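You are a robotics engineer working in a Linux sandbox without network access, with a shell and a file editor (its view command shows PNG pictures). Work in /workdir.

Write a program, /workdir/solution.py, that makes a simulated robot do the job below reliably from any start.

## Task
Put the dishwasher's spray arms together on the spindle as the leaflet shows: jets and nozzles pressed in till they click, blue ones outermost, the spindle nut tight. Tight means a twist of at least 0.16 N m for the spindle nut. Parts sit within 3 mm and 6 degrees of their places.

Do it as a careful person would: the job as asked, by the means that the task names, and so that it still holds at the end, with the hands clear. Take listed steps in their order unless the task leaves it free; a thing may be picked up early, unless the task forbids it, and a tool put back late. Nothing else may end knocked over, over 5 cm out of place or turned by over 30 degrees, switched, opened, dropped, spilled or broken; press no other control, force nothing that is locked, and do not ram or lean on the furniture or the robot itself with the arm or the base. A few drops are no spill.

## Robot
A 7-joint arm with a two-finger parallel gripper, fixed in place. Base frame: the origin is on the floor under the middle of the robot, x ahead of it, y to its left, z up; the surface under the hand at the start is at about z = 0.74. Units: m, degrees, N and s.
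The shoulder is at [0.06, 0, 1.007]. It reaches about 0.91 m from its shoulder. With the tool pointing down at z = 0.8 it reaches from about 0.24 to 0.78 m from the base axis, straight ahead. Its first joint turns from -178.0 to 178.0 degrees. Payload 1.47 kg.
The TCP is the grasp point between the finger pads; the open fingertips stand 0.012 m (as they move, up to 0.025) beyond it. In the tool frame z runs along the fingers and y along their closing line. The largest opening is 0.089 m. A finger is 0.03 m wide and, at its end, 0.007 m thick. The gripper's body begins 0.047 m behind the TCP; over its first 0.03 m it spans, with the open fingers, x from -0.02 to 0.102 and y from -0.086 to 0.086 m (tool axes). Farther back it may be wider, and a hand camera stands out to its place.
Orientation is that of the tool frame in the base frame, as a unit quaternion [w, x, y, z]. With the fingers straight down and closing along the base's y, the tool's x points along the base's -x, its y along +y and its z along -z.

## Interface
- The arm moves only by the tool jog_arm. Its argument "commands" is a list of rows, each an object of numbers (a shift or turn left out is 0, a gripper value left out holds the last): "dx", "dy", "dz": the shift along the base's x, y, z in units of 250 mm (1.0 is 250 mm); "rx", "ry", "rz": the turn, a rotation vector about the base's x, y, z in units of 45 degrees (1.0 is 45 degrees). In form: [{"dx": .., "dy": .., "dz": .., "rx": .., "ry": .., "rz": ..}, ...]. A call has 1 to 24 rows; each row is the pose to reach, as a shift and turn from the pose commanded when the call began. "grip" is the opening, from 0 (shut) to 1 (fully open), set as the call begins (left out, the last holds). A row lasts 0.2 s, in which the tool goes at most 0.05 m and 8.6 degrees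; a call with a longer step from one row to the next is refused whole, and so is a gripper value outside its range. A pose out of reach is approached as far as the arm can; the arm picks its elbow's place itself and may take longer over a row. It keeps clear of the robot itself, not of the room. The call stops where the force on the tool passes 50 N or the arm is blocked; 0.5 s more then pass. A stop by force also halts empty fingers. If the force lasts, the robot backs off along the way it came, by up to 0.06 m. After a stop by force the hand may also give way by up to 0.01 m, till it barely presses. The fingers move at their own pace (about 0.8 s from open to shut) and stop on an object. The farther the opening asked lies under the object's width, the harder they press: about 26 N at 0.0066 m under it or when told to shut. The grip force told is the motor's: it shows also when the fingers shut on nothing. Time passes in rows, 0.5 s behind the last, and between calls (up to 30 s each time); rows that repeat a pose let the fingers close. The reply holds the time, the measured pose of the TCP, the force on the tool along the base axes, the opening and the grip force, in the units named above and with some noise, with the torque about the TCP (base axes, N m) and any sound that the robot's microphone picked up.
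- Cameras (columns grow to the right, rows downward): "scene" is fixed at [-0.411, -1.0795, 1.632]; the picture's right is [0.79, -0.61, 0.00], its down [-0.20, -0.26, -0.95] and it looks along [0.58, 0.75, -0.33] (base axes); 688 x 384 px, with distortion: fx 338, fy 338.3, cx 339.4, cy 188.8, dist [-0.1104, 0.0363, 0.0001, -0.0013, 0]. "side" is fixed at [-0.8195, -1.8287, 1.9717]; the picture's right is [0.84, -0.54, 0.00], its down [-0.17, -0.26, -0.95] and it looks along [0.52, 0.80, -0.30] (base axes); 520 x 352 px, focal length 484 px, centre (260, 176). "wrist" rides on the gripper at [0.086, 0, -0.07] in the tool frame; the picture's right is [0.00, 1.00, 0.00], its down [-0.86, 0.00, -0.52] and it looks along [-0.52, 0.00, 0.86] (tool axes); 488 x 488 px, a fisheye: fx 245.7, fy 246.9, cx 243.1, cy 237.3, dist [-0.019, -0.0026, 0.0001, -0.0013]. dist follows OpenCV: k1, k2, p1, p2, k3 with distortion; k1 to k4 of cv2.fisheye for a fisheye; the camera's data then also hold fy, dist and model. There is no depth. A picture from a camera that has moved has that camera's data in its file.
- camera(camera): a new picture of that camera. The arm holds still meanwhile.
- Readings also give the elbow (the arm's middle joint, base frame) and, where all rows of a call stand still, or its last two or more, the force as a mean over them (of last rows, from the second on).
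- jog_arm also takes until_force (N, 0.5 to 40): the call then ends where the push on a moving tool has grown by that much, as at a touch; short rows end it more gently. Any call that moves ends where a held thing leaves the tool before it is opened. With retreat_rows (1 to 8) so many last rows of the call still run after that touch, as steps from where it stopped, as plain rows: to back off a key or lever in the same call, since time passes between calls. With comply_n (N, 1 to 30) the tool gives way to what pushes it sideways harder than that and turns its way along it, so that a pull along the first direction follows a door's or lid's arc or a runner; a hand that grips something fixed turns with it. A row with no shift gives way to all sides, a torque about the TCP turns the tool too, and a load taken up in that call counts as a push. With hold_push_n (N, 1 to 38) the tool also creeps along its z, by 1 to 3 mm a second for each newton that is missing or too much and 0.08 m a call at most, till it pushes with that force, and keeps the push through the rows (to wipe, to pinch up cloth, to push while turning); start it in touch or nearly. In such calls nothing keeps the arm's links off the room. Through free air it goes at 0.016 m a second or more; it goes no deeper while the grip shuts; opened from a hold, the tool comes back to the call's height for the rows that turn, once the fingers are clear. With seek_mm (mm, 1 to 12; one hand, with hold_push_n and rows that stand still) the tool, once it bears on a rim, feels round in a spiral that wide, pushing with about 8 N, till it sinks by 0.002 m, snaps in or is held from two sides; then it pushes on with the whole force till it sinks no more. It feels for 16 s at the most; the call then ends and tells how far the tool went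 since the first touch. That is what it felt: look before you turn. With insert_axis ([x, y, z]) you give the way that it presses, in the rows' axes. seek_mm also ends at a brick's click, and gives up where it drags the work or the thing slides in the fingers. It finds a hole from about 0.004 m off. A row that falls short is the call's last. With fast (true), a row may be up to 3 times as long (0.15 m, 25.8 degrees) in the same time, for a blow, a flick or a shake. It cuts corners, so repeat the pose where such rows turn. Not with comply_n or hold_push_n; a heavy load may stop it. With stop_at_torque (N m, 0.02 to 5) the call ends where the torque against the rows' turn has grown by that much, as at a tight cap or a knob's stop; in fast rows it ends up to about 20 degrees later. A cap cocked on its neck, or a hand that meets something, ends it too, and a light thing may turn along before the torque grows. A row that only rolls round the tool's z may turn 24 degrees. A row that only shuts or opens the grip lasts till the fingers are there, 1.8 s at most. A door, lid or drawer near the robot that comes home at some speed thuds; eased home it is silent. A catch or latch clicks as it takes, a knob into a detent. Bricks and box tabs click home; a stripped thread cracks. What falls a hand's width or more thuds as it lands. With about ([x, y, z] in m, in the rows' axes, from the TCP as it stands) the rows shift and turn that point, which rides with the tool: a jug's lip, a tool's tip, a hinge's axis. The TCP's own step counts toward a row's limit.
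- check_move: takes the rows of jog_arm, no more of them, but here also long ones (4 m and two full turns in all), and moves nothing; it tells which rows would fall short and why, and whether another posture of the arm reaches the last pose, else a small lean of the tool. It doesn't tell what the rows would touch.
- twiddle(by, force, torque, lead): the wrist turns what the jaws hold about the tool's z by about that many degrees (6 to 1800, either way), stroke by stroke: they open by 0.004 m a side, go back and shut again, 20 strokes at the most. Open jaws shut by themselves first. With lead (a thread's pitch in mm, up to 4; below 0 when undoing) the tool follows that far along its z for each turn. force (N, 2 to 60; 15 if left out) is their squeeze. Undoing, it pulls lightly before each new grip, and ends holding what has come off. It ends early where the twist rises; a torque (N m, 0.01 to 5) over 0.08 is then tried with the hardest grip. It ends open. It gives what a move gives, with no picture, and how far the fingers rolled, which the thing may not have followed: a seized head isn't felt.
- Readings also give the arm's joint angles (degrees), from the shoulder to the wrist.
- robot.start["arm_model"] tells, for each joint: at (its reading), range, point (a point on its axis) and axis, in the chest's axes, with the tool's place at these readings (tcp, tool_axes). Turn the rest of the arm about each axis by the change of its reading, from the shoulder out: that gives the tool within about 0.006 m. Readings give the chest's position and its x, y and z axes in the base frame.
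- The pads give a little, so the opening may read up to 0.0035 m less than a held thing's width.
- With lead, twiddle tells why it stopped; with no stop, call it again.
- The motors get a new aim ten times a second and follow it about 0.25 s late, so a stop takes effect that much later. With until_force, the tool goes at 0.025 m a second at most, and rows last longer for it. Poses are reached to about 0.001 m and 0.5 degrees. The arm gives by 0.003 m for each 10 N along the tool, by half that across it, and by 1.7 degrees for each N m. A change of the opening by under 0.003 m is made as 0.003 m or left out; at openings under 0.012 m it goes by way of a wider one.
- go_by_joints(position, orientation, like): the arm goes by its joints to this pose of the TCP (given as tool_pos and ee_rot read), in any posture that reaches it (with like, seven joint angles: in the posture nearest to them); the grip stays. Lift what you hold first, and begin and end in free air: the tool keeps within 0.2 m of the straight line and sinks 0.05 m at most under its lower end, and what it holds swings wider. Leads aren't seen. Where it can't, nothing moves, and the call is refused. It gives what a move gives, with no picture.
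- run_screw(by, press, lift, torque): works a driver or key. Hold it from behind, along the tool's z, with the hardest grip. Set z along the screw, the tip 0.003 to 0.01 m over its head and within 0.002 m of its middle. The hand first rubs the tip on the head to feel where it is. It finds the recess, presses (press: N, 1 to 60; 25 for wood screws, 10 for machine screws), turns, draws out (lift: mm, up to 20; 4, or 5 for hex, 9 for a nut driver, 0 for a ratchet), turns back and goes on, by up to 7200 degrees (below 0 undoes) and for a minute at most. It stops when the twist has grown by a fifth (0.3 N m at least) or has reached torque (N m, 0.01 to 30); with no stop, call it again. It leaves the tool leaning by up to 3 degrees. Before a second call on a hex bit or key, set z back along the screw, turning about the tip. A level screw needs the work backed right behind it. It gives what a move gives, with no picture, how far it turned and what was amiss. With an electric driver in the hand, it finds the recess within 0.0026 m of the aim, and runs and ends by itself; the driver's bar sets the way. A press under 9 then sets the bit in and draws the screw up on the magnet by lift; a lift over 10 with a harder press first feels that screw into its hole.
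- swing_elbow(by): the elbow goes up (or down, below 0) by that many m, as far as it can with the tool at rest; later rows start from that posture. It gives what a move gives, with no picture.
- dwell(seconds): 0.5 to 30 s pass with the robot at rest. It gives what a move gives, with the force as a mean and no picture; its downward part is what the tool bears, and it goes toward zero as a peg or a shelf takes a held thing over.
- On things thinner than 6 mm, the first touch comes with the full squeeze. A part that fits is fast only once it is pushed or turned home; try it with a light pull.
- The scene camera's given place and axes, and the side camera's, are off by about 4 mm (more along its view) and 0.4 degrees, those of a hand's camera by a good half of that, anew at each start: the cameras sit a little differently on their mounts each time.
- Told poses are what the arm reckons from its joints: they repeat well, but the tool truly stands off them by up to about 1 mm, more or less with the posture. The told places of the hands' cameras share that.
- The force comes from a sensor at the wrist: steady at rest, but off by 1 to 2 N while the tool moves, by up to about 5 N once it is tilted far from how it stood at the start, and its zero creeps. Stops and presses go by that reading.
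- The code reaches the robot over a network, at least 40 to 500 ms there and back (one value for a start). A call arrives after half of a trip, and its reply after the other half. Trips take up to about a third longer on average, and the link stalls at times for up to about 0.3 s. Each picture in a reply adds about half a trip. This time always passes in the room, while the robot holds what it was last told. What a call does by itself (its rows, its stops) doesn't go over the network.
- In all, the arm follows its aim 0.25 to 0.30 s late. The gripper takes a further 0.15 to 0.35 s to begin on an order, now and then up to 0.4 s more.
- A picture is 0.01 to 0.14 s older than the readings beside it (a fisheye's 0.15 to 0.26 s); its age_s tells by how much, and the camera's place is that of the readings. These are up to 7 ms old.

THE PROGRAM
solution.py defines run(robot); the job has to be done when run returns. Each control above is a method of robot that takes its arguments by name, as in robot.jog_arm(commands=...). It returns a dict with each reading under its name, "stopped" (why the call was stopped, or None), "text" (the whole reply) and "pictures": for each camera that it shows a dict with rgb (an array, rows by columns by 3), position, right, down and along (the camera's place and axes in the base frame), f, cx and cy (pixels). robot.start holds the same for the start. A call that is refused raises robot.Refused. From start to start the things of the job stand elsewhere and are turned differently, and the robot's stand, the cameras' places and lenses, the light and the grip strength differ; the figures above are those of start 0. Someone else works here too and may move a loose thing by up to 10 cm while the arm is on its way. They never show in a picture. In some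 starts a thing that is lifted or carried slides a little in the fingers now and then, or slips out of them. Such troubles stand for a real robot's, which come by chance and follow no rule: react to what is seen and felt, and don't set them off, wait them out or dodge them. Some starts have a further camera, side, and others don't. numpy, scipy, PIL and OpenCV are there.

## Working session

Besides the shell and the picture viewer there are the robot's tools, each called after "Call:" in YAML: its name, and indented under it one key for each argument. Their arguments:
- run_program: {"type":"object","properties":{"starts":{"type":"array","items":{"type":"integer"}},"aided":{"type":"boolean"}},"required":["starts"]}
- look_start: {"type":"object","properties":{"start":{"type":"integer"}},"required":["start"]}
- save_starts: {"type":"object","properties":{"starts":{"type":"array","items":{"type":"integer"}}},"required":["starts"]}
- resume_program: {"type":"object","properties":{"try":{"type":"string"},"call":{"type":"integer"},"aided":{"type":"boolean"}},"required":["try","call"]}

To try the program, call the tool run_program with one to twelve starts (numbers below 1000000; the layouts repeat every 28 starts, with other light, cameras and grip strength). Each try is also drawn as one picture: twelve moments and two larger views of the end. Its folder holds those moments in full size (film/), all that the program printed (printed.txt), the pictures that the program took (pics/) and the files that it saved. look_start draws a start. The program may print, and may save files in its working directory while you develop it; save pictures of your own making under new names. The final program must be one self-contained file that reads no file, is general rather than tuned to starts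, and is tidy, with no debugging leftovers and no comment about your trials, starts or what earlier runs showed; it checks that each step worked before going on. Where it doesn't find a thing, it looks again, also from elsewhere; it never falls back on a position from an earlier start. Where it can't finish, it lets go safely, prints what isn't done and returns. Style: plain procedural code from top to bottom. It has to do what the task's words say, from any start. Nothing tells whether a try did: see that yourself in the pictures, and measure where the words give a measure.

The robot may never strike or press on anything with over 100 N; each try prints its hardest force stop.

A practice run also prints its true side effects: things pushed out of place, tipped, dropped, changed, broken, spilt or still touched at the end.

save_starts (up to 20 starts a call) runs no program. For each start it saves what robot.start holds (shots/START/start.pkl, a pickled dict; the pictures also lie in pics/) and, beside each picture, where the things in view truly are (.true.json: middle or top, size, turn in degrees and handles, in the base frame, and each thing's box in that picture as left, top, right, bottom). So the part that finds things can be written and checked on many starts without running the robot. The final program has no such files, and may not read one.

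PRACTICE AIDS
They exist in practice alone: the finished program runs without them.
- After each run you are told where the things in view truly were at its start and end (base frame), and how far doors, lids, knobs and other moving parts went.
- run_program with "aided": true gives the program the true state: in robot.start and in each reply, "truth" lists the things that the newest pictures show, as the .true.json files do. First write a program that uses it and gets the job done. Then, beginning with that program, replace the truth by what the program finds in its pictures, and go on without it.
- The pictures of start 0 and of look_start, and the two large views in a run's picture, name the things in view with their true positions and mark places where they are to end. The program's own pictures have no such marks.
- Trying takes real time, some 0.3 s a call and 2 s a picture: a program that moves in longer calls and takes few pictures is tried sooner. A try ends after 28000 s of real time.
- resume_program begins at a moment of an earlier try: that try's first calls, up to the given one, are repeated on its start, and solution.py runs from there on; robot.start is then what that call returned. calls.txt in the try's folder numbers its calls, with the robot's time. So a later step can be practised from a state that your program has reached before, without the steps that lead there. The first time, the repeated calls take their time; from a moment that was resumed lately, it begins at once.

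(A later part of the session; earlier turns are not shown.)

```bash
cd /workdir && wc -l src/*.py && cat src/j_job.py
```

```text
   72 src/a_head.py
   69 src/b_arm.py
   90 src/c_world.py
  112 src/d_fit.py
   54 src/e_shapes.py
  217 src/f_see.py
  163 src/g_move.py
  165 src/h_plan.py
  199 src/i_survey.py
  626 src/j_job.py
 1767 total
# ---------------------------------------------------------------- taking and laying down

STACK = {'ring': 35, 'wide arm': 45, 'spacer': 69, 'narrow arm': 93, 'nut': 119}
HEADINGS = {'wide arm': 90, 'narrow arm': 60}


def loose_parts(kind=None):
    return [part for part in WORLD['parts'] if not part.get('mounted') and kind in (None, part['kind'])]


def level_frame(part):
    """A frame on the part's middle that only turns about the vertical, as far as the part's shape shows that turn."""
    axis = part['R'][:, 0] if part['kind'] in ARMS else part['R'][:, 2] if is_lying(part) else X
    return np.r_[middle_of(part)[:2], 0], rot(2, heading(axis))


def follow(grasp, before, part):
    """The grasp, shifted and turned as the part has been found to be."""
    (a, A), (b, B) = level_frame(before), level_frame(part)
    return dict(grasp, p=b + B @ A.T @ (grasp['p'] - a), R=B @ A.T @ grasp['R'])


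def look_again(part, view):
    """Brings a part and the small ones around it up to date; one that has gone calls for a new survey."""
    if part['kind'] in ARMS:
        freedoms = resting_freedoms(part['kind'], part['R'])
        part['p'], part['R'], support = fit(part['kind'], part['p'], part['R'], [view], freedoms, (6, 4, 3, 2, 1.5))
        note('arm again', support)
        if support < 0.5:
            forget(part)
    refresh(view, middle_of(part), 0.06)
    if not any(part is other for other in WORLD['parts']):
        raise Trouble(f"the {part['kind']} is no longer where it was")


def take(part, grasp):
    """Picks a part up. If it does not lie as was thought, that is noted and the answer is False."""
    note('TAKE', part['kind'], middle_of(part) / MM, 'axis', part['R'][:, 2], 'tool', grasp['R'][:, 2], 'total', grasp['total'], grasp['skew'])
    if abs(WORLD['now']['width'] - grasp['open']) > 0.002:
        grip(grasp['open'])
    travel(grasp['p'] + HOVER * Z, grasp['R'], grasp['q'])
    before, above = dict(part), look()
    look_again(part, above)
    if norm(middle_of(part) - middle_of(before)) > 0.005 or angle_between(part['R'][:, 2], before['R'][:, 2]) > 15:
        note('changed', middle_of(part) / MM, part['R'][:, 2])
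        return False
    grasp, others = follow(grasp, before, part), [s for s in solids([part]) if s is not WORLD['fixed']['table']]
    if hand_gap(grasp['p'] + np.linspace(0, HOVER, 7)[:, None] * Z, grasp['R'], hand_balls(grasp['open']), others).min() < -0.0003:
        note('no room')
        return False
    line(grasp['p'] + 0.035 * Z, grasp['R'])
    touched = line(grasp['p'], grasp['R'], step=0.005, until_force=5)
    if pose()[0][2] > grasp['p'][2] + 0.003:
        WORLD['failed'].append((grasp['p'], grasp['R']))
        raise Trouble(f"the hand met something on its way down to the {part['kind']}")
    before, beside = dict(part), look()
    beside['clear'] = beside['open']
    freedoms = resting_freedoms(part['kind'], part['R']) + shifts(MM, Z)
    support = fit(part['kind'], part['p'], part['R'], [beside], freedoms)[2]
    p, R, _ = fit(part['kind'], part['p'], part['R'], [above, beside], freedoms)
    note('beside', support, (p - part['p']) / MM, angle_between(part['R'][:, 2], R[:, 2]))
    if support > 0.35 and norm((p - part['p'])[:2]) < 0.003:
        part.update(p=p, R=R)
        grasp = follow(grasp, before, part)
        if not touched and norm(grasp['p'] - WORLD['aim'][0]) > 0.7 * MM:
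            line(grasp['p'], grasp['R'])
        if (0.012 if grasp['skew'] else grasp['width'] - 0.004) < grip(0) < grasp['width'] + 0.003:
            forget(part)
            WORLD['held'] = dict(gripped(part, *pose()), width=WORLD['now']['width'])
            line(WORLD['aim'][0] + 0.03 * Z)
            return True
        grip(grasp['open'])
    WORLD['failed'].append((grasp['p'], grasp['R']))
    line(pose()[0] + HOVER * Z)
    look_again(part, look())
    return False


def held_pose():
    p, R = pose()
    return p + R @ WORLD['held']['p'], R @ WORLD['held']['R']


def let_go(play=0.008):
    WORLD['held'] = None
    grip(WORLD['now']['width'] + play)


def seat_on_spindle(kind):
    return dict(p=WORLD['spindle'] + STACK[kind] * MM * Z, R=rot(2, HEADINGS.get(kind, 0)), rise=(142 - STACK[kind]) * MM,
                sag=0, tilt=EYE3)


def seat_in_arm(arm, hole):
    """A hole in a mounted arm that lies level. Under a push there the arm tips on its hub, so that the hole sags and tilts outward."""
    sizes, outward = ARMS[arm['kind']], arm['R'][:, 0] * np.sign(hole[0])
    raised = arm['slope'] * hole[0] + abs(arm['slope']) * sizes['hub'] * MM
    return dict(p=arm['p'] + arm['R'] @ hole, R=arm['R'], raised=raised, rise=0.025 + max(raised, 0), outward=outward,
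                sag=sizes['tips'] * (abs(hole[0]) - sizes['hub'] * MM), tilt=swing(Z, Z + sizes['tips'] * outward))


def arms_to_come(kind):
    """The solids of the arms, with their jets, that go on the spindle before a part of this kind has its turn."""
    earlier = list(COUNTS)[:list(COUNTS).index(kind)]
    return [solid for arm in ARMS if arm in earlier and not mounted_part(arm)
            for solid in solids_of(dict(seat_on_spindle(arm), kind=arm, filled=holes_of(arm)))]


def ways_to_lay(held):
    """Poses of the tool that lay a held part on free table in front of the spindle, the nearest first."""
    kind, axis, down = held['kind'], held['R'][:, 2], held['down']
    if kind in PLUGS and abs(axis @ down) > 0.5:
        down = unit(Z - axis * axis[2] + 1e-3 * X)
    elif kind not in PLUGS and abs(axis[2]) > 0.5:
        down = axis * np.sign(axis[2])
    if down[2] < 0.6:
        down = 0.6 * Z + 0.8 * unit(down * [1, 1, 0])
    (x, y, _), (here, facing) = WORLD['spindle'], pose()
    spots = level_grid((0.38, y - 0.36), (x - 0.06, y + 0.37), 0.02, TABLE).reshape(-1, 3)
    others, body, ways = [s for s in solids() if s is not WORLD['fixed']['table']], part_balls(held), []
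    for yaw in range(0, 360, 30):
        R = tool(yaw) @ swing(down, Z)
        lowest = (np.vstack([hull_of_part(held), fingertips(held['width'])]) @ R.T)[:, 2].min()
        places = spots - R @ middle_of(held) * [1, 1, 0] - lowest * Z
        room = hand_gap(places, R, body, others)
        cost = (norm(places - here) / 0.2 + norm(turn_of(R @ facing.T)) / 120 + (0.05 - room) / 0.015
                + np.maximum(np.abs(norm(spots[:, :2]) - 0.52) - 0.08, 0) / 0.04 + np.maximum(spots[:, 0] - x + 0.14, 0) / 0.04)
        ways += [(c, p, R) for c, p, gap in zip(cost, places, room) if gap > 0.012]
    return sorted(ways, key=lambda way: way[0])


def lay_down():
    """Lays the held part where the hand can get at it later on."""
    held, among = WORLD['held'], solids()
    later, balls = among + arms_to_come(held['kind']), np.vstack([hand_balls(held['width'] + 0.014), part_balls(held)])
    above = [solid for solid in later if solid is not WORLD['fixed']['table']]
    for _, p, R in ways_to_lay(held)[:400]:
        if hand_gap(p + np.linspace(0, 0.1, 6)[:, None] * Z, R, balls, above).min() < 0.008:
            continue
        if any(norm(p - spot) < 0.05 for spot in WORLD['taken']):
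            continue
        q, strain = strain_at(p, R, among, 0.035, joints())
        laid = dict(held, p=p + R @ held['p'], R=R @ held['R'])
        if strain < 4 and plan(laid, later):
            break
    else:
        raise Trouble(f"there is no free place for the {held['kind']}")
    travel(p + 0.035 * Z, R, q)
    view = look()
    measure_held(view)
    refresh(view, middle_of(laid), 0.05)
    if hand_gap(p, R, balls, [s for part in loose_parts() for s in solids_of(part)]) > 0.002:
        line(p - 0.002 * Z, R, step=0.004, until_force=5)
    if pose()[0][2] > p[2] + (0.006 if len(WORLD['taken']) < 2 else 0.02):
        WORLD['taken'].append(p)
        raise Trouble('something has been put in the way')
    WORLD['taken'] = []
    p, R = held_pose()
    let_go(0.012)
    WORLD['parts'].append(dict(kind=held['kind'], p=p, R=R, merit=0))
    line(pose()[0] + 0.04 * Z)


def turn_arm(arm, headings):
    """Takes a mounted arm by one end and turns it on the spindle, to the first of these headings that the hand can manage."""
    axle, width, end = np.r_[arm['p'][:2], 0], girth(arm['kind']), (ARMS[arm['kind']]['reach'] - 20) * MM
    among, ways = solids([arm]), []
    for to in headings:
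        by = wrapped(2 * (to - heading(arm['R'][:, 0]))) / 2
        sweep = rot(2, np.linspace(0, by, int(abs(by) / 8) + 2))
        for x, yaw, pitch in itertools.product((0.08, -0.08, 0.11, -0.11, end, -end), (0, 180), (0, 25, -10)):
            R = tool(heading(arm['R'][:, 0]) + yaw, pitch)
            p = arm['p'] + arm['R'] @ [x, 0, 0.008 + min(arm['slope'] * x, 0)] - R[:, 2] * tip_of(width)
            path, facings = axle + sweep @ (p - axle), sweep @ R
            if min(hand_gap(path + z * Z, facings, hand_balls(width + 0.016), among).min() for z in (0, 0.02, 0.04)) > 0.003:
                q, strain = strain_at(p, R, among, 0.04, joints())
                final, last = best_posture(path[-1], facings[-1], among, q, 1 / 10)
                if q is not None and last < STRAIN and norm(final - q) < 30 + 1.5 * abs(by):
                    ways.append((max(strain, last) + abs(pitch) / 20 - 10 * abs(x), path, facings, q))
        if ways:
            break
    else:
        raise Trouble(f"the hand cannot turn the {arm['kind']}")
    _, path, facings, q = min(ways, key=lambda way: way[0])
    grip(width + 0.016)
    travel(path[0] + 0.04 * Z, facings[0], q)
    if line(path[0], step=0.005, until_force=5) or abs(grip(0) - width) > 0.003:
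        raise Trouble(f"the {arm['kind']} could not be taken")
    for p, R in zip(path[1:], facings[1:]):
        line(p, R)
    arm['R'] = sweep[-1] @ arm['R']
    grip(width + 0.016)
    line(path[-1] + 0.04 * Z)
    look_at_arms()


def any_grasp(part, among):
    """A grasp that will do to lay a part elsewhere: if need be askew, or with the arm near its limits."""
    for limit, skew in itertools.product((STRAIN, 1.8 * STRAIN), (False, True)[:1 + is_lying(part)]):
        grasp = plan(part, among, skew=skew, limit=limit)
        if grasp:
            return grasp
    return None


def hindrances(part):
    """The loose parts close to a part; first those without which the hand could get at it."""
    gaps = [(clearance(middle_of(part)[None], 0, solids_of(other)), other) for other in loose_parts() if other is not part]
    near = [other for gap, other in sorted(gaps, key=lambda pair: pair[0]) if gap < 0.05]
    return sorted(near, key=lambda other: not any_grasp(part, solids([part, other])))


def move_aside(part):
    """Lays a part elsewhere; if the hand cannot get at it, what is in the way is moved or turned first. False if nothing helps."""
    grasp, arms = any_grasp(part, solids([part])), mounted_arms()
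    if not grasp and arms and any_grasp(part, solids([part, *arms])):
        bearing = heading(middle_of(part) - WORLD['spindle'])
        look_at_arms()
        for arm in arms:
            if abs(wrapped(2 * (heading(arm['R'][:, 0]) - bearing))) < 100:
                turn_arm(arm, bearing + np.array([90, 60, -60, 45, -45]))
        grasp = any_grasp(part, solids([part]))
    for thing in [part] if grasp else hindrances(part):
        grasp = grasp or any_grasp(thing, solids([thing]))
        if grasp:
            if take(thing, grasp):
                lay_down()
            return True
    return False


def square_arms():
    """Turns the mounted arms to the headings that the leaflet shows."""
    for arm in mounted_arms():
        if abs(wrapped(2 * (heading(arm['R'][:, 0]) - HEADINGS[arm['kind']]))) > 2 * 3:
            turn_arm(arm, [HEADINGS[arm['kind']]])


def clear_the_way():
    """Lays aside the parts that the arms would put out of reach once they are on the spindle."""
    for _ in range(20):
        for part in loose_parts():
            if part['kind'] != 'wide arm' and not part.get('handy'):
                grasp = plan(part, solids([part]) + arms_to_come(part['kind']))
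                part['handy'] = bool(grasp) and (grasp['total'] < 3 or grasp['total'] < (plan(part, solids([part])) or grasp)['total'] + 1.5)
                if not part['handy'] and move_aside(part):
                    break
                part['handy'] = True
        else:
            return


def fetch(kind, seat):
    """Takes a part of this kind in a grasp that suits its seat; one that lies badly is first laid elsewhere."""
    for _ in range(6):
        parts = sorted(loose_parts(kind), key=lambda part: abs(norm(part['p'][:2]) - 0.52))
        if not parts:
            raise Trouble(f'no {kind} is to be seen')
        for part in parts:
            grasp = plan_direct(part, seat, solids([part]))
            if grasp:
                break
        if not grasp:
            if not any(map(move_aside, parts)):
                WORLD['failed'] = []
                raise Trouble(f'the hand cannot get at the {kind}')
            square_arms()
        elif take(part, grasp):
            return
    raise Trouble(f'no {kind} could be taken')


# ---------------------------------------------------------------- putting parts in place

def measure_held(view):
    """Measures how the held part sits in the fingers: as before, slid by its weight or by a push, or swung between the pads."""
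    held = WORLD['held']
    kind, p, R = held['kind'], held['p'], held['R']
    seen = dict(view, eye=WORLD['eye'], axes=WORLD['axes'], clear=view['open'])
    ray, square = unit(middle_of(held) - WORLD['eye']), shifts(0.4 * MM, Y) + turns(1, X, Z)
    tries = [fit(kind, p, R, [seen], shifts(MM, np.cross(ray, Y)) + shifts(0.2 * MM, ray) + turns(1, Y) + square)]
    for way, slides in ((-Z @ view['R'], (0, 3, 6, 9)), (held['down'], (3, 6, 9)), (R[:, 2], (3, 6, 9, 12))):
        way = unit(way * [1, 0, 1])
        freedoms = shifts(2 * MM, way) + shifts(0.5 * MM, np.cross(way, Y)) + turns(3, Y) + square
        tries += [fit(kind, p + slide * MM * way, R, [seen], freedoms) for slide in slides]
    for turn in rot(1, (12, -12, 24, -24, 36, -36, 50, -50)) if kind in PLUGS else ():
        freedoms = shifts(1.5 * MM, np.cross(ray, Y)) + shifts(0.5 * MM, ray) + turns(5, Y) + square
        tries.append(fit(kind, p + 0.006 * (R - turn @ R)[:, 2], turn @ R, [seen], freedoms))
    p, R, support = max(tries, key=lambda t: t[2] - (t is not tries[0]) * (0.1 + norm(t[0] - held['p']) / 0.04))
    note('held', held['kind'], np.array([t[2] for t in tries]), (p - held['p']) / MM, turn_of(R @ held['R'].T), 'at', p / MM, R[:, 2] * 100)
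    sure = support > (0.45 if kind in PLUGS else 0.2)
    if sure:
        held['p'], held['R'] = p, R
    note(check_held())
    return sure


def hover(held, seat):
    """Brings a held part, or a face of the fingers, over a seat. False if the hand has no room there."""
    ways = deliveries(held, seat, solids(), -0.0005, 1.5 * STRAIN)
    if ways:
        _, R, q = min(ways, key=lambda way: way[0] + norm(way[2] - joints()) / 150)
        travel(*hand_for(held, seat['p'] + seat['rise'] * Z, R), q)
        WORLD['unloaded'] = np.array(WORLD['now']['wrist_force'])
    return bool(ways)


def carry(seat):
    """Brings the held part over its seat, and returns a picture from there that shows it as it was thought to be."""
    held = WORLD['held']
    for _ in range(3):
        if not hover(held, seat):
            raise Trouble(f"the {held['kind']} cannot be brought to its place in this grasp")
        before, view = dict(held), look()
        if measure_held(view) and norm(held['p'] - before['p']) < 0.003 and angle_between(held['R'][:, 2], before['R'][:, 2]) < 4:
            return view
    raise Trouble(f"the {held['kind']} has shifted in the fingers")


def aimed(held, p, axis=Z):
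    """The tool's pose that puts a held part at p with its axis along the given one, by the least turn."""
    R = WORLD['aim'][1] @ held['R']
    return hand_for(held, p, swing(R[:, 2], axis) @ R)


def height_over(p):
    return held_pose()[0][2] - p[2]


def lower(by, force, step=0.003):
    """Goes down till something bears with this force."""
    return line(WORLD['aim'][0] - by * Z, step=step, until_force=force)


def thread_on(kind):
    """Lowers a ring, an arm or a sleeve down the spindle till it bears on its seat."""
    seat = seat_on_spindle(kind)
    fetch(kind, seat)
    carry(seat)
    line(*aimed(WORLD['held'], seat['p'] + (seat['rise'] - 0.008) * Z))
    for _ in range(4):
        lower(height_over(seat['p']) + 0.008, 7, 0.005)
        note('seated', (held_pose()[0] - seat['p']) / MM)
        if height_over(seat['p']) < 0.012:
            turn = wrapped(2 * (heading(held_pose()[1][:, 0]) - heading(seat['R'][:, 0]))) / 2
            WORLD['parts'].append(dict(kind=kind, p=seat['p'], R=rot(2, turn) @ seat['R'], mounted=True, slope=0, filled=[], standing=[]))
            let_go(0.012)
            line(pose()[0] + 0.03 * Z)
            return
        seek(6, 4)
    raise Trouble(f'the {kind} sticks on the spindle')


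def standing_proud(kind, arm, hole, views):
    """How far a jet or a nozzle stands proud of its hole; None if there is none."""
    seat, tilt = seat_in_arm(arm, hole), arm['R'] @ rot(1, -np.degrees(arm['slope']))
    base = seat['p'] + seat['raised'] * Z + hole[2] * (tilt[:, 2] - Z)
    PROFILES['head'], RIMS['head'] = PROFILES[kind][3:], RIMS[kind]
    freedoms = shifts(0.7 * MM, X, Y) + shifts(1.5 * MM, Z) + turns(2, X, Y)
    p, _, support = max((fit('head', base + h * MM * Z, tilt, close_views(views, base, 2), freedoms) for h in (0, 2.5, 5, 7.5)), key=lambda t: t[2])
    note('proud', kind, support, (p - base) / MM)
    return p[2] - base[2] if support > 0.4 else None


def push_home(kind, arm, hole):
    """Presses a jet or a nozzle that stands in its hole with the shut fingers, with their ends or their side."""
    top = PROFILES[kind][-1][1] * MM
    faces = [dict(kind=kind, p=(tip_of(0) + top) * Z, R=rot(0, 180)), dict(kind=kind, p=np.array([-0.0145 - top, 0, tip_of(0) - 0.01]), R=rot(1, 90))]
    grip(0)
    for force in (22, 29, 36):
        seat = seat_in_arm(arm, hole)
        face = next((face for face in faces if hover(face, dict(seat, rise=seat['rise'] + 0.01))), None)
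        if not face:
            raise Trouble(f'the hand has no room to press the {kind}')
        measure_arm(arm, [look()])
        seat = seat_in_arm(arm, hole)
        line(*aimed(face, seat['p'] + (seat['rise'] - 0.013) * Z + MM * seat['outward'], seat['tilt'] @ Z))
        lower(0.045, force, 0.002)
        line(pose()[0] + (seat['sag'] + 0.008) * Z, step=0.004)
        line(pose()[0] + 0.025 * Z)
        if WORLD['clicked']:
            return
    proud = standing_proud(kind, arm, hole, look_at_arms())
    if proud is None:
        arm['standing'] = []
    if proud is None or proud > 0.002:
        raise Trouble(f'the {kind} does not click')


def tip_from(arm, hole):
    """By a new picture, the way from a hole to the tip of the jet or nozzle that presses on the arm, and the camera's ray there."""
    view = look()
    if not measure_held(view):
        raise Trouble(f"the {WORLD['held']['kind']} has shifted in the fingers")
    p, R = arm_pose(arm, [view], [np.sign(hole[0]) * np.degrees(ARMS[arm['kind']]['tips'])])
    at, turn = held_pose()
    tip = at - 0.010 * turn[:, 2]
    note('tip', (tip - p - R @ hole) @ R * [np.sign(hole[0]), np.sign(hole[0]), 1] / MM, 'axis', turn[:, 2] @ R * 57.3)
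    return tip - p - R @ hole, tip - view['eye']


def is_in(miss):
    return miss[2] < -0.003 and norm(miss[:2]) < 0.0035


def enter(arm, hole, attempt):
    """Brings the held jet or nozzle into its hole; True once it is in.

    A tip that meets the rim of a hole kicks a light arm aside. So a nozzle, and a jet that has missed, is set down on the
    hub's side of the hole, where its push steadies the arm, and is slid outward from there.
    """
    held, seat = WORLD['held'], seat_in_arm(arm, hole)
    axis, short = seat['tilt'] @ Z, 0.004 if attempt or held['kind'] == 'nozzle' else 0
    spot = seat['p'] - short * seat['outward'] + 0.010 * axis
    line(*aimed(held, spot + (seat['rise'] - 0.019) * Z, axis))
    lower(seat['rise'] + seat['sag'], 5 if short else 8)
    note('high', height_over(seat['p'] - seat['sag'] * Z) / MM)
    if WORLD['clicked'] or (not short and 0 < height_over(seat['p'] - seat['sag'] * Z) < 0.0055):
        return True
    miss, ray = tip_from(arm, hole)
    if is_in(miss):
        return True
    error = ray * (miss @ axis) / (ray @ axis)
    if norm(error) > 0.006:
        return False
    held['p'], miss = held['p'] - error @ pose()[1], miss - error
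    inward, aside = -miss @ seat['outward'], norm(np.cross(miss, seat['outward']))
    note('deck', inward / MM, aside / MM)
    if inward > 0.012 or aside > max(0.6 * inward, MM):
        return False
    slide(0.3 * MM * seat['outward'] - miss, 3)
    lower(0.012, 5, 0.002)
    if WORLD['clicked'] or is_in(tip_from(arm, hole)[0]):
        return True
    if attempt:
        seek(8, 3)
    return bool(attempt) and (WORLD['clicked'] or is_in(tip_from(arm, hole)[0]))


def set_in(kind, arm, hole):
    """Fetches a jet or a nozzle, sets it into its hole and pushes as hard as the fingers hold it."""
    fetch(kind, seat_in_arm(arm, hole))
    held = WORLD['held']
    for attempt in range(5):
        measure_arm(arm, [carry(seat_in_arm(arm, hole))])
        seat = seat_in_arm(arm, hole)
        if enter(arm, hole, attempt):
            break
        line(pose()[0] + (seat['rise'] - height_over(seat['p'])) * Z, step=0.006)
    else:
        raise Trouble(f'the {kind} does not find its hole')
    WORLD['held'], arm['standing'] = None, [hole]
    if not WORLD['clicked']:
        lower(0.03, 19, 0.002)
    askew = wrapped(2 * (heading(arm['R'][:, 0]) - HEADINGS[arm['kind']])) / 2
    if abs(askew) < 3:
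        arm.update(p=seat_on_spindle(arm['kind'])['p'], R=rot(2, -askew) @ arm['R'])
    line(*aimed(held, seat_in_arm(arm, hole)['p']), step=0.005)
    let_go()
    line(WORLD['aim'][0] + 0.03 * Z)


def press_in(kind, arm, hole):
    """Puts a jet or a nozzle into its hole, or goes on with one that stands there, till it has clicked."""
    missing = WORLD['failures'] and len(loose_parts(kind)) < WORLD['todo'].count(kind)
    if missing and standing_proud(kind, arm, hole, look_at_arms()) is not None:
        arm['standing'] = [hole]
    if not WORLD['clicked'] and not arm['standing']:
        set_in(kind, arm, hole)
    if not WORLD['clicked']:
        push_home(kind, arm, hole)
    arm.update(filled=arm['filled'] + [hole], standing=[])


def nut_height():
    """How high the nut stands on the spindle, by a picture taken between the open fingers; None if it does not show."""
    view, guess = look(), pose()[0][2] - TABLE - tip_of(girth('nut')) - 0.002
    freedoms = shifts(0.5 * MM, X, Y) + shifts(2 * MM, Z) + turns(1, X, Y)
    p, _, support = max((fit('nut', WORLD['spindle'] + (guess + h * MM) * Z, EYE3, [view], freedoms) for h in (0, 3, -3, 6, -6)), key=lambda t: t[2])
    note('nut height', support, (p - WORLD['spindle']) / MM)
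    return p[2] - TABLE if support > 0.35 else None


def start_nut():
    """Sets the nut on the spindle's thread."""
    seat = seat_on_spindle('nut')
    fetch('nut', seat)
    carry(seat)
    line(*aimed(WORLD['held'], seat['p'] + 0.011 * Z))
    for _ in range(3):
        lower(height_over(seat['p']) + 0.005, 4, 0.002)
        note('nut', (held_pose()[0] - seat['p']) / MM)
        if height_over(seat['p']) < 0.0035:
            WORLD['parts'].append(dict(kind='nut', p=seat['p'], R=EYE3, mounted=True, grasp=pose()))
            WORLD['held'] = None
            return
        seek(5, 3)
    raise Trouble('the nut does not go onto the spindle')


def screw_on():
    """Turns the nut down the spindle's thread till it is tight; where it binds or does not catch, it is turned back first."""
    if not mounted_part('nut'):
        start_nut()
    else:
        p, R = mounted_part('nut')['grasp']
        grip(girth('nut') + 0.014)
        travel(p + 0.04 * Z, R)
        line(p - 0.003 * Z, step=0.004, until_force=4)
    before = np.inf
    for _ in range(8):
        tight = 'twist' in (command('twiddle', by=1260, lead=1.25, torque=0.28)['stopped'] or '')
        if WORLD['now']['width'] < girth('nut'):
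            forget(mounted_part('nut'))
            raise Trouble('the nut has come off the spindle')
        height = nut_height()
        show('nut')
        if tight and (height is None or height < 0.1145):
            line(pose()[0] + 0.04 * Z)
            return
        if tight or (height is not None and height > max(before - MM, 0.116)):
            command('twiddle', by=-270, lead=-1.25)
            grip(0)
            lower(0.006, 4, 0.002)
        before = height or before
    raise Trouble('the nut does not get tight')


# ---------------------------------------------------------------- the job

def steps():
    """The leaflet's steps, each as the part's kind and, for a jet or a nozzle, its arm and hole."""
    wide, narrow = holes_of('wide arm'), holes_of('narrow arm')
    return ([('ring', None, None), ('wide arm', None, None)]
            + [('grey jet', 'wide arm', hole) for hole in wide[:4]] + [('blue jet', 'wide arm', hole) for hole in wide[4:]]
            + [('spacer', None, None), ('narrow arm', None, None)]
            + [('nozzle', 'narrow arm', hole) for hole in narrow] + [('nut', None, None)])


def do_step(kind, arm, hole):
    if kind != 'nut' and mounted_part(kind):
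        return
    if kind == 'wide arm':
        clear_the_way()
    if kind in ('spacer', 'nut') and WORLD['failures'] < 2 and not mounted_part(kind):
        look_at_arms()
        square_arms()
    if kind == 'nut':
        screw_on()
    elif arm:
        press_in(kind, mounted_part(arm), hole)
    else:
        thread_on(kind)


def free_hand():
    """After a step has gone wrong: lets go of what is fixed, takes the hand up, and lays down what it still carries."""
    command('dwell', seconds=1)
    if WORLD['held'] and (WORLD['clicked'] or WORLD['now']['width'] < WORLD['held']['width'] - 0.004):
        WORLD['held'] = None
    if not WORLD['held'] and WORLD['now']['grip_force'] > 5 and WORLD['now']['width'] > 0.004:
        let_go()
    if pose()[0][2] < TABLE + 0.17:
        line(pose()[0] + 0.03 * Z, step=0.01)
    doubt_arms()
    if WORLD['held']:
        lay_down()


def take_stock(again):
    """Looks over the whole work place, and finds the parts that are still to be put in."""
    if 'spindle' not in WORLD:
        first_look()
    if mounted_arms():
        look_at_arms()
    survey(scan(again))
    note(overview())


def inspect():
    """Looks at the finished arms from above, and tells of any jet or nozzle that does not show in its place."""
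    views = look_at_arms()
    for kind, arm, hole in steps():
        if arm and standing_proud(kind, mounted_part(arm), hole, views) is None:
            print(f'a {kind} in the {arm} has clicked, but does not show in its place')


def withdraw():
    """Ends with the hand empty and well above the table."""
    try:
        free_hand()
    except Trouble:
        if WORLD['held']:
            lower(pose()[0][2] - TABLE, 5, 0.005)
            let_go(0.012)
    travel(*camera_over(0.5, 0, 1.12, 15))


def run(robot):
    WORLD.update(robot=robot, now=robot.start, eye=CAMERA_AT, axes=CAMERA_AXES, parts=[], strange=[], held=None, failed=[], taken=[], clicked=False,
                 failures=0, todo=[step[0] for step in steps()], fixed={'table': block((0.65, 0, TABLE - 0.1), (0.42, 1.5, 0.1))})
    WORLD['aim'] = pose()
    todo, known = steps(), False
    while todo and WORLD['failures'] < 8:
        try:
            if WORLD['failures']:
                free_hand()
            if not known:
                take_stock(max(WORLD['failures'] - 1, 0))
                known = True
            note('STEP', todo[0])
            do_step(*todo[0])
            todo.pop(0)
            WORLD.update(failures=0, clicked=False, todo=[step[0] for step in todo])
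        except (Trouble, ValueError) as trouble:
            print(f'{todo[0][0]}: {trouble}')
            WORLD['failures'] += 1
            known = False
    try:
        if todo:
            print('not done:', ', '.join(WORLD['todo']))
            withdraw()
        else:
            inspect()
    except (Trouble, ValueError) as trouble:
        print(trouble)
```

```bash
cd /workdir && cat src/a_head.py src/g_move.py; cat tmp/lg.sh tmp/f.sh; ls; ls tries 2>/dev/null | tail -30
```

```text
"""Assembles the dishwasher's spray arms on their spindle, guided by the wrist camera and the wrist's force."""
import itertools

import cv2
import numpy as np
from scipy import ndimage
from scipy.spatial.transform import Rotation

MM = 0.001
TABLE = 0.74
EYE3 = np.eye(3)
X, Y, Z = EYE3


class Trouble(Exception):
    """A step that did not work out."""


class Refusal(Trouble):
    """An order that the robot did not take."""


# ---------------------------------------------------------------- geometry

def unit(v):
    return v / np.maximum(np.linalg.norm(v, axis=-1, keepdims=True), 1e-12)


def norm(v):
    return np.linalg.norm(v, axis=-1)


def rot(axis, degrees):
    """Rotation matrices about the x (0), y (1) or z (2) axis."""
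    angle = np.radians(np.asarray(degrees, float))
    i, j = (axis + 1) % 3, (axis + 2) % 3
    R = np.zeros(angle.shape + (3, 3))
    R[..., axis, axis] = 1
    R[..., i, i] = R[..., j, j] = np.cos(angle)
    R[..., j, i], R[..., i, j] = np.sin(angle), -np.sin(angle)
    return R


def turned(vector):
    return Rotation.from_rotvec(vector, degrees=True).as_matrix()


def turn_of(R):
    return Rotation.from_matrix(R).as_rotvec(degrees=True)


def heading(v):
    return float(np.degrees(np.arctan2(v[1], v[0])))


def angle_between(a, b):
    return float(np.degrees(np.arccos(np.clip(unit(a) @ unit(b), -1, 1))))


def wrapped(degrees):
    return (degrees + 180) % 360 - 180


def tool(yaw, pitch=0.0, roll=0.0):
    """The tool pointing down with its camera toward yaw; pitch leans the fingers that way too."""
    return rot(2, yaw) @ rot(0, roll) @ rot(1, 180 - pitch) @ rot(2, 180)


def lying(yaw, tilt=0.0):
    """A jet on its side with its stem toward yaw, raised by tilt."""
    return rot(2, yaw) @ rot(1, -90 - tilt)


# ---------------------------------------------------------------- moving

def listen(reply):
    """Notes a click that a reply tells of."""
    WORLD['clicked'] |= any(text.startswith('heard') and 'snap' in text for text in reply.get('text', '').split('\n'))
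    return reply


def command(name, aim=None, **arguments):
    """Gives the robot one order and keeps its readings, and the pose that the next rows will count from."""
    robot = WORLD['robot']
    try:
        WORLD['now'] = reply = listen(getattr(robot, name)(**arguments))
    except robot.Refused as refusal:
        raise Refusal(f'the robot refused {name}: {refusal}') from None
    WORLD['aim'] = aim if aim and not reply['stopped'] else pose()
    return reply


def pose():
    w, x, y, z = WORLD['now']['ee_rot']
    return np.array(WORLD['now']['tool_pos']), Rotation.from_quat([x, y, z, w]).as_matrix()


def joints():
    return np.array(WORLD['now']['joint angles'])


def look():
    return make_view(listen(WORLD['robot'].camera(camera='wrist'))['pictures']['wrist'], pose()[0], WORLD['now']['width'])


def row(shift=np.zeros(3), turn=np.zeros(3)):
    return dict(zip(('dx', 'dy', 'dz', 'rx', 'ry', 'rz'), map(float, np.r_[shift / 0.25, turn / 45])))


def grip(width):
    return command('jog_arm', WORLD['aim'], commands=[row()], grip=float(np.clip(width / WIDEST, 0, 1)))['width']


def line(p, R=None, step=0.04, **options):
    """Goes straight to a pose. With until_force a touch may end it early; then the answer is True."""
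    R, corrected = WORLD['aim'][1] if R is None else R, False
    while True:
        start, facing = WORLD['aim']
        shift, turn = p - start, turn_of(R @ facing.T)
        needed = int(max(1, np.ceil(norm(shift) / step), np.ceil(norm(turn) / 8)))
        count = min(needed, 23)
        rows = [row(shift * i / needed, turn * i / needed) for i in [*range(1, count + 1), count]]
        aim = start + shift * count / needed, turned(turn * count / needed) @ facing
        stopped = command('jog_arm', aim, commands=rows, **options)['stopped']
        if stopped and 'until_force' in options and 'force' in stopped:
            return True
        error = norm(pose()[0] - aim[0])
        if stopped or error > (0.005 if corrected else 0.015) + 0.0015 * options.get('until_force', 0):
            raise Trouble(stopped or 'the arm fell short of its aim')
        if error > 0.0018 and not corrected and not options:
            WORLD['aim'], corrected = pose(), True
        elif count == needed:
            return False


def bear_down(rows, push, **options):
    """Runs rows while the tool pushes down with this much more than the wrist reads in free air."""
    return command('jog_arm', commands=rows, hold_push_n=float(np.clip(push + WORLD['unloaded'][2], 1, 38)), insert_axis=[0, 0, -1], **options)


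def slide(by, push):
    """Shifts the tool sideways while it bears down, till it is there, sinks or is held back.

    Friction makes it lag, so it is led on by what it has really gone.
    """
    start, lead = pose()[0], WORLD['aim'][0] - pose()[0]
    for _ in range(5):
        rest, drag = (start + by - pose()[0]) * [1, 1, 0], (WORLD['unloaded'] - WORLD['now']['wrist_force']) @ unit(by)
        if norm(rest) < 0.5 * MM or pose()[0][2] < start[2] - 0.003 or drag > 3.2:
            break
        rest = unit(rest) * min(norm(rest), 0.003)
        count, lead = int(norm(rest) / 0.0007) + 1, lead + rest
        if bear_down([row(rest * min(i / count, 1)) for i in range(1, count + 3)], push)['stopped']:
            return
    command('jog_arm', commands=[row((pose()[0] - start - lead) * [1, 1, 0])] * 2)


def seek(push, width):
    """Bears down and feels round in a spiral till the held part sinks."""
    bear_down([row()] * 2, push, seek_mm=width)


def by_joints(q):
    """Turns all joints evenly toward a posture, for as long as the tool stays near a straight line; True once it is there."""
    for share in (1, 0.5, 0.25, 0.1):
        leg = joints() + share * (q - joints())
        path, (p, R, _) = forward(np.linspace(joints(), leg, 21))[0], forward(leg)
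        if norm(path - np.linspace(path[0], p, 21)).max() < 0.12 and path[:, 2].min() > min(path[0, 2], p[2]) - 0.03:
            x, y, z, w = map(float, Rotation.from_matrix(R).as_quat())
            try:
                stopped = command('go_by_joints', (p, R), position=p.tolist(), orientation=[w, x, y, z], like=leg.tolist())['stopped']
            except Refusal:
                continue
            if stopped or norm(pose()[0] - p) > 0.01:
                raise Trouble(stopped or 'the arm fell short of its aim')
            return share == 1
    line(p, R)
    return False


def route(p, R, q):
    """A way from here to a posture that keeps the arm, the hand and its load clear of everything, rising as far as it takes.

    Returns the place to rise to in a straight line, if any, and the postures to pass by the joints.
    """
    among, (start, turn), held, now = solids(), pose(), WORLD['held'], joints()
    hand = hand_balls(WORLD['now']['width'])
    balls = np.vstack([hand, part_balls(held)]) if held else hand

    def way_out(at, facing, near, height):
        if height < at[2] + 0.003:
            return near
        for inward in (0, 0.4, 1, 2):
            end = at + (height - at[2]) * (Z - inward * unit(at * [1, 1, 0]))
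            posture = best_posture(end, facing, among, near, 1 / 10)[0]
            gaps = hand_gap(np.linspace(at, end, 15), facing, hand, among)
            if posture is not None and norm(posture - near) < 75 and posture[3] > min(near[3], 40) and gaps.min() > min(gaps[0], 0.004) - MM:
                return posture
        return None

    def sweep_gap(a, b):
        path = np.linspace(a, b, int(np.abs(b - a).max() / 2) + 3)
        return min(hand_gap(*forward(path)[:2], balls, among).min(), arm_gap(path, among).min())

    heights = (0, 0.86, 0.9, 0.94, 1.0, 1.06)
    outs, ins = [way_out(start, turn, now, z) for z in heights], [way_out(p, R, q, z) for z in heights]
    middle, tucked = (np.array([heading(start + p), lean, 0, 105 - lean, 0, 70, (now[6] + q[6]) / 2]) for lean in (15, -15))
    ends = sorted({(id(a), id(b)): (i + j, a, b) for i, a in enumerate(outs) for j, b in enumerate(ins)
                   if a is not None and b is not None}.values(), key=lambda end: end[0])
    for margin, via in ((0.028, []), (0.028, [middle]), (0.028, [tucked]), (0.015, []), (0.015, [tucked])):
        for _, first, last in ends:
            stops = [first, *via, last]
            if all(sweep_gap(a, b) > margin for a, b in zip(stops, stops[1:])):
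                return None if first is now else forward(first)[0], stops[1:]
    gaps = hand_gap(start + np.linspace(0, 0.04, 5)[:, None] * Z, turn, hand, among)
    if start[2] < heights[-2] and gaps.min() > min(gaps[0], 0.004) - MM:
        return start + 0.04 * Z, []
    raise Trouble('there is no clear way')


def travel(p, R, q=None):
    """Goes to a pose in free air. The way is checked anew after each leg, as the arm has a say in its posture."""
    q = best_posture(p, R, solids(), joints())[0] if q is None else q
    if q is None:
        raise Trouble('a pose is out of reach')
    for _ in range(14):
        rise, stops = route(p, R, q)
        if rise is not None:
            line(rise)
        elif by_joints(stops[0]) and len(stops) == 1:
            if stops[0] is not q:
                line(p, R)
            return
    raise Trouble('the arm does not get there')

#!/bin/bash
# usage: lg.sh RUN from to [width]
awk -v a=$2 -v b=$3 '/^[0-9]+ /{n=$1+0} n>=a&&n<=b' /workdir/runs/$1/log.txt | sed 's/stopped in row \([0-9]*\): touch.*/touch \1/; s/until_force/uf/' | cut -c1-${4:-170}
sed 's/stopped in row \([0-9]*\): touch.*\(heard.*\)/touch \1 \2/; s/stopped in row \([0-9]*\): touch.*/touch \1/; s/line<press_in<run//; s/until_force/uf/' | cut -c1-${1:-150}
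build.py
dev.py
exp.py
kin.py
lib0.py
mot.py
p.py
pics
runs
short.py
shots
solution.py
src
start0
t_cal.py
tmp
vis0.py
```

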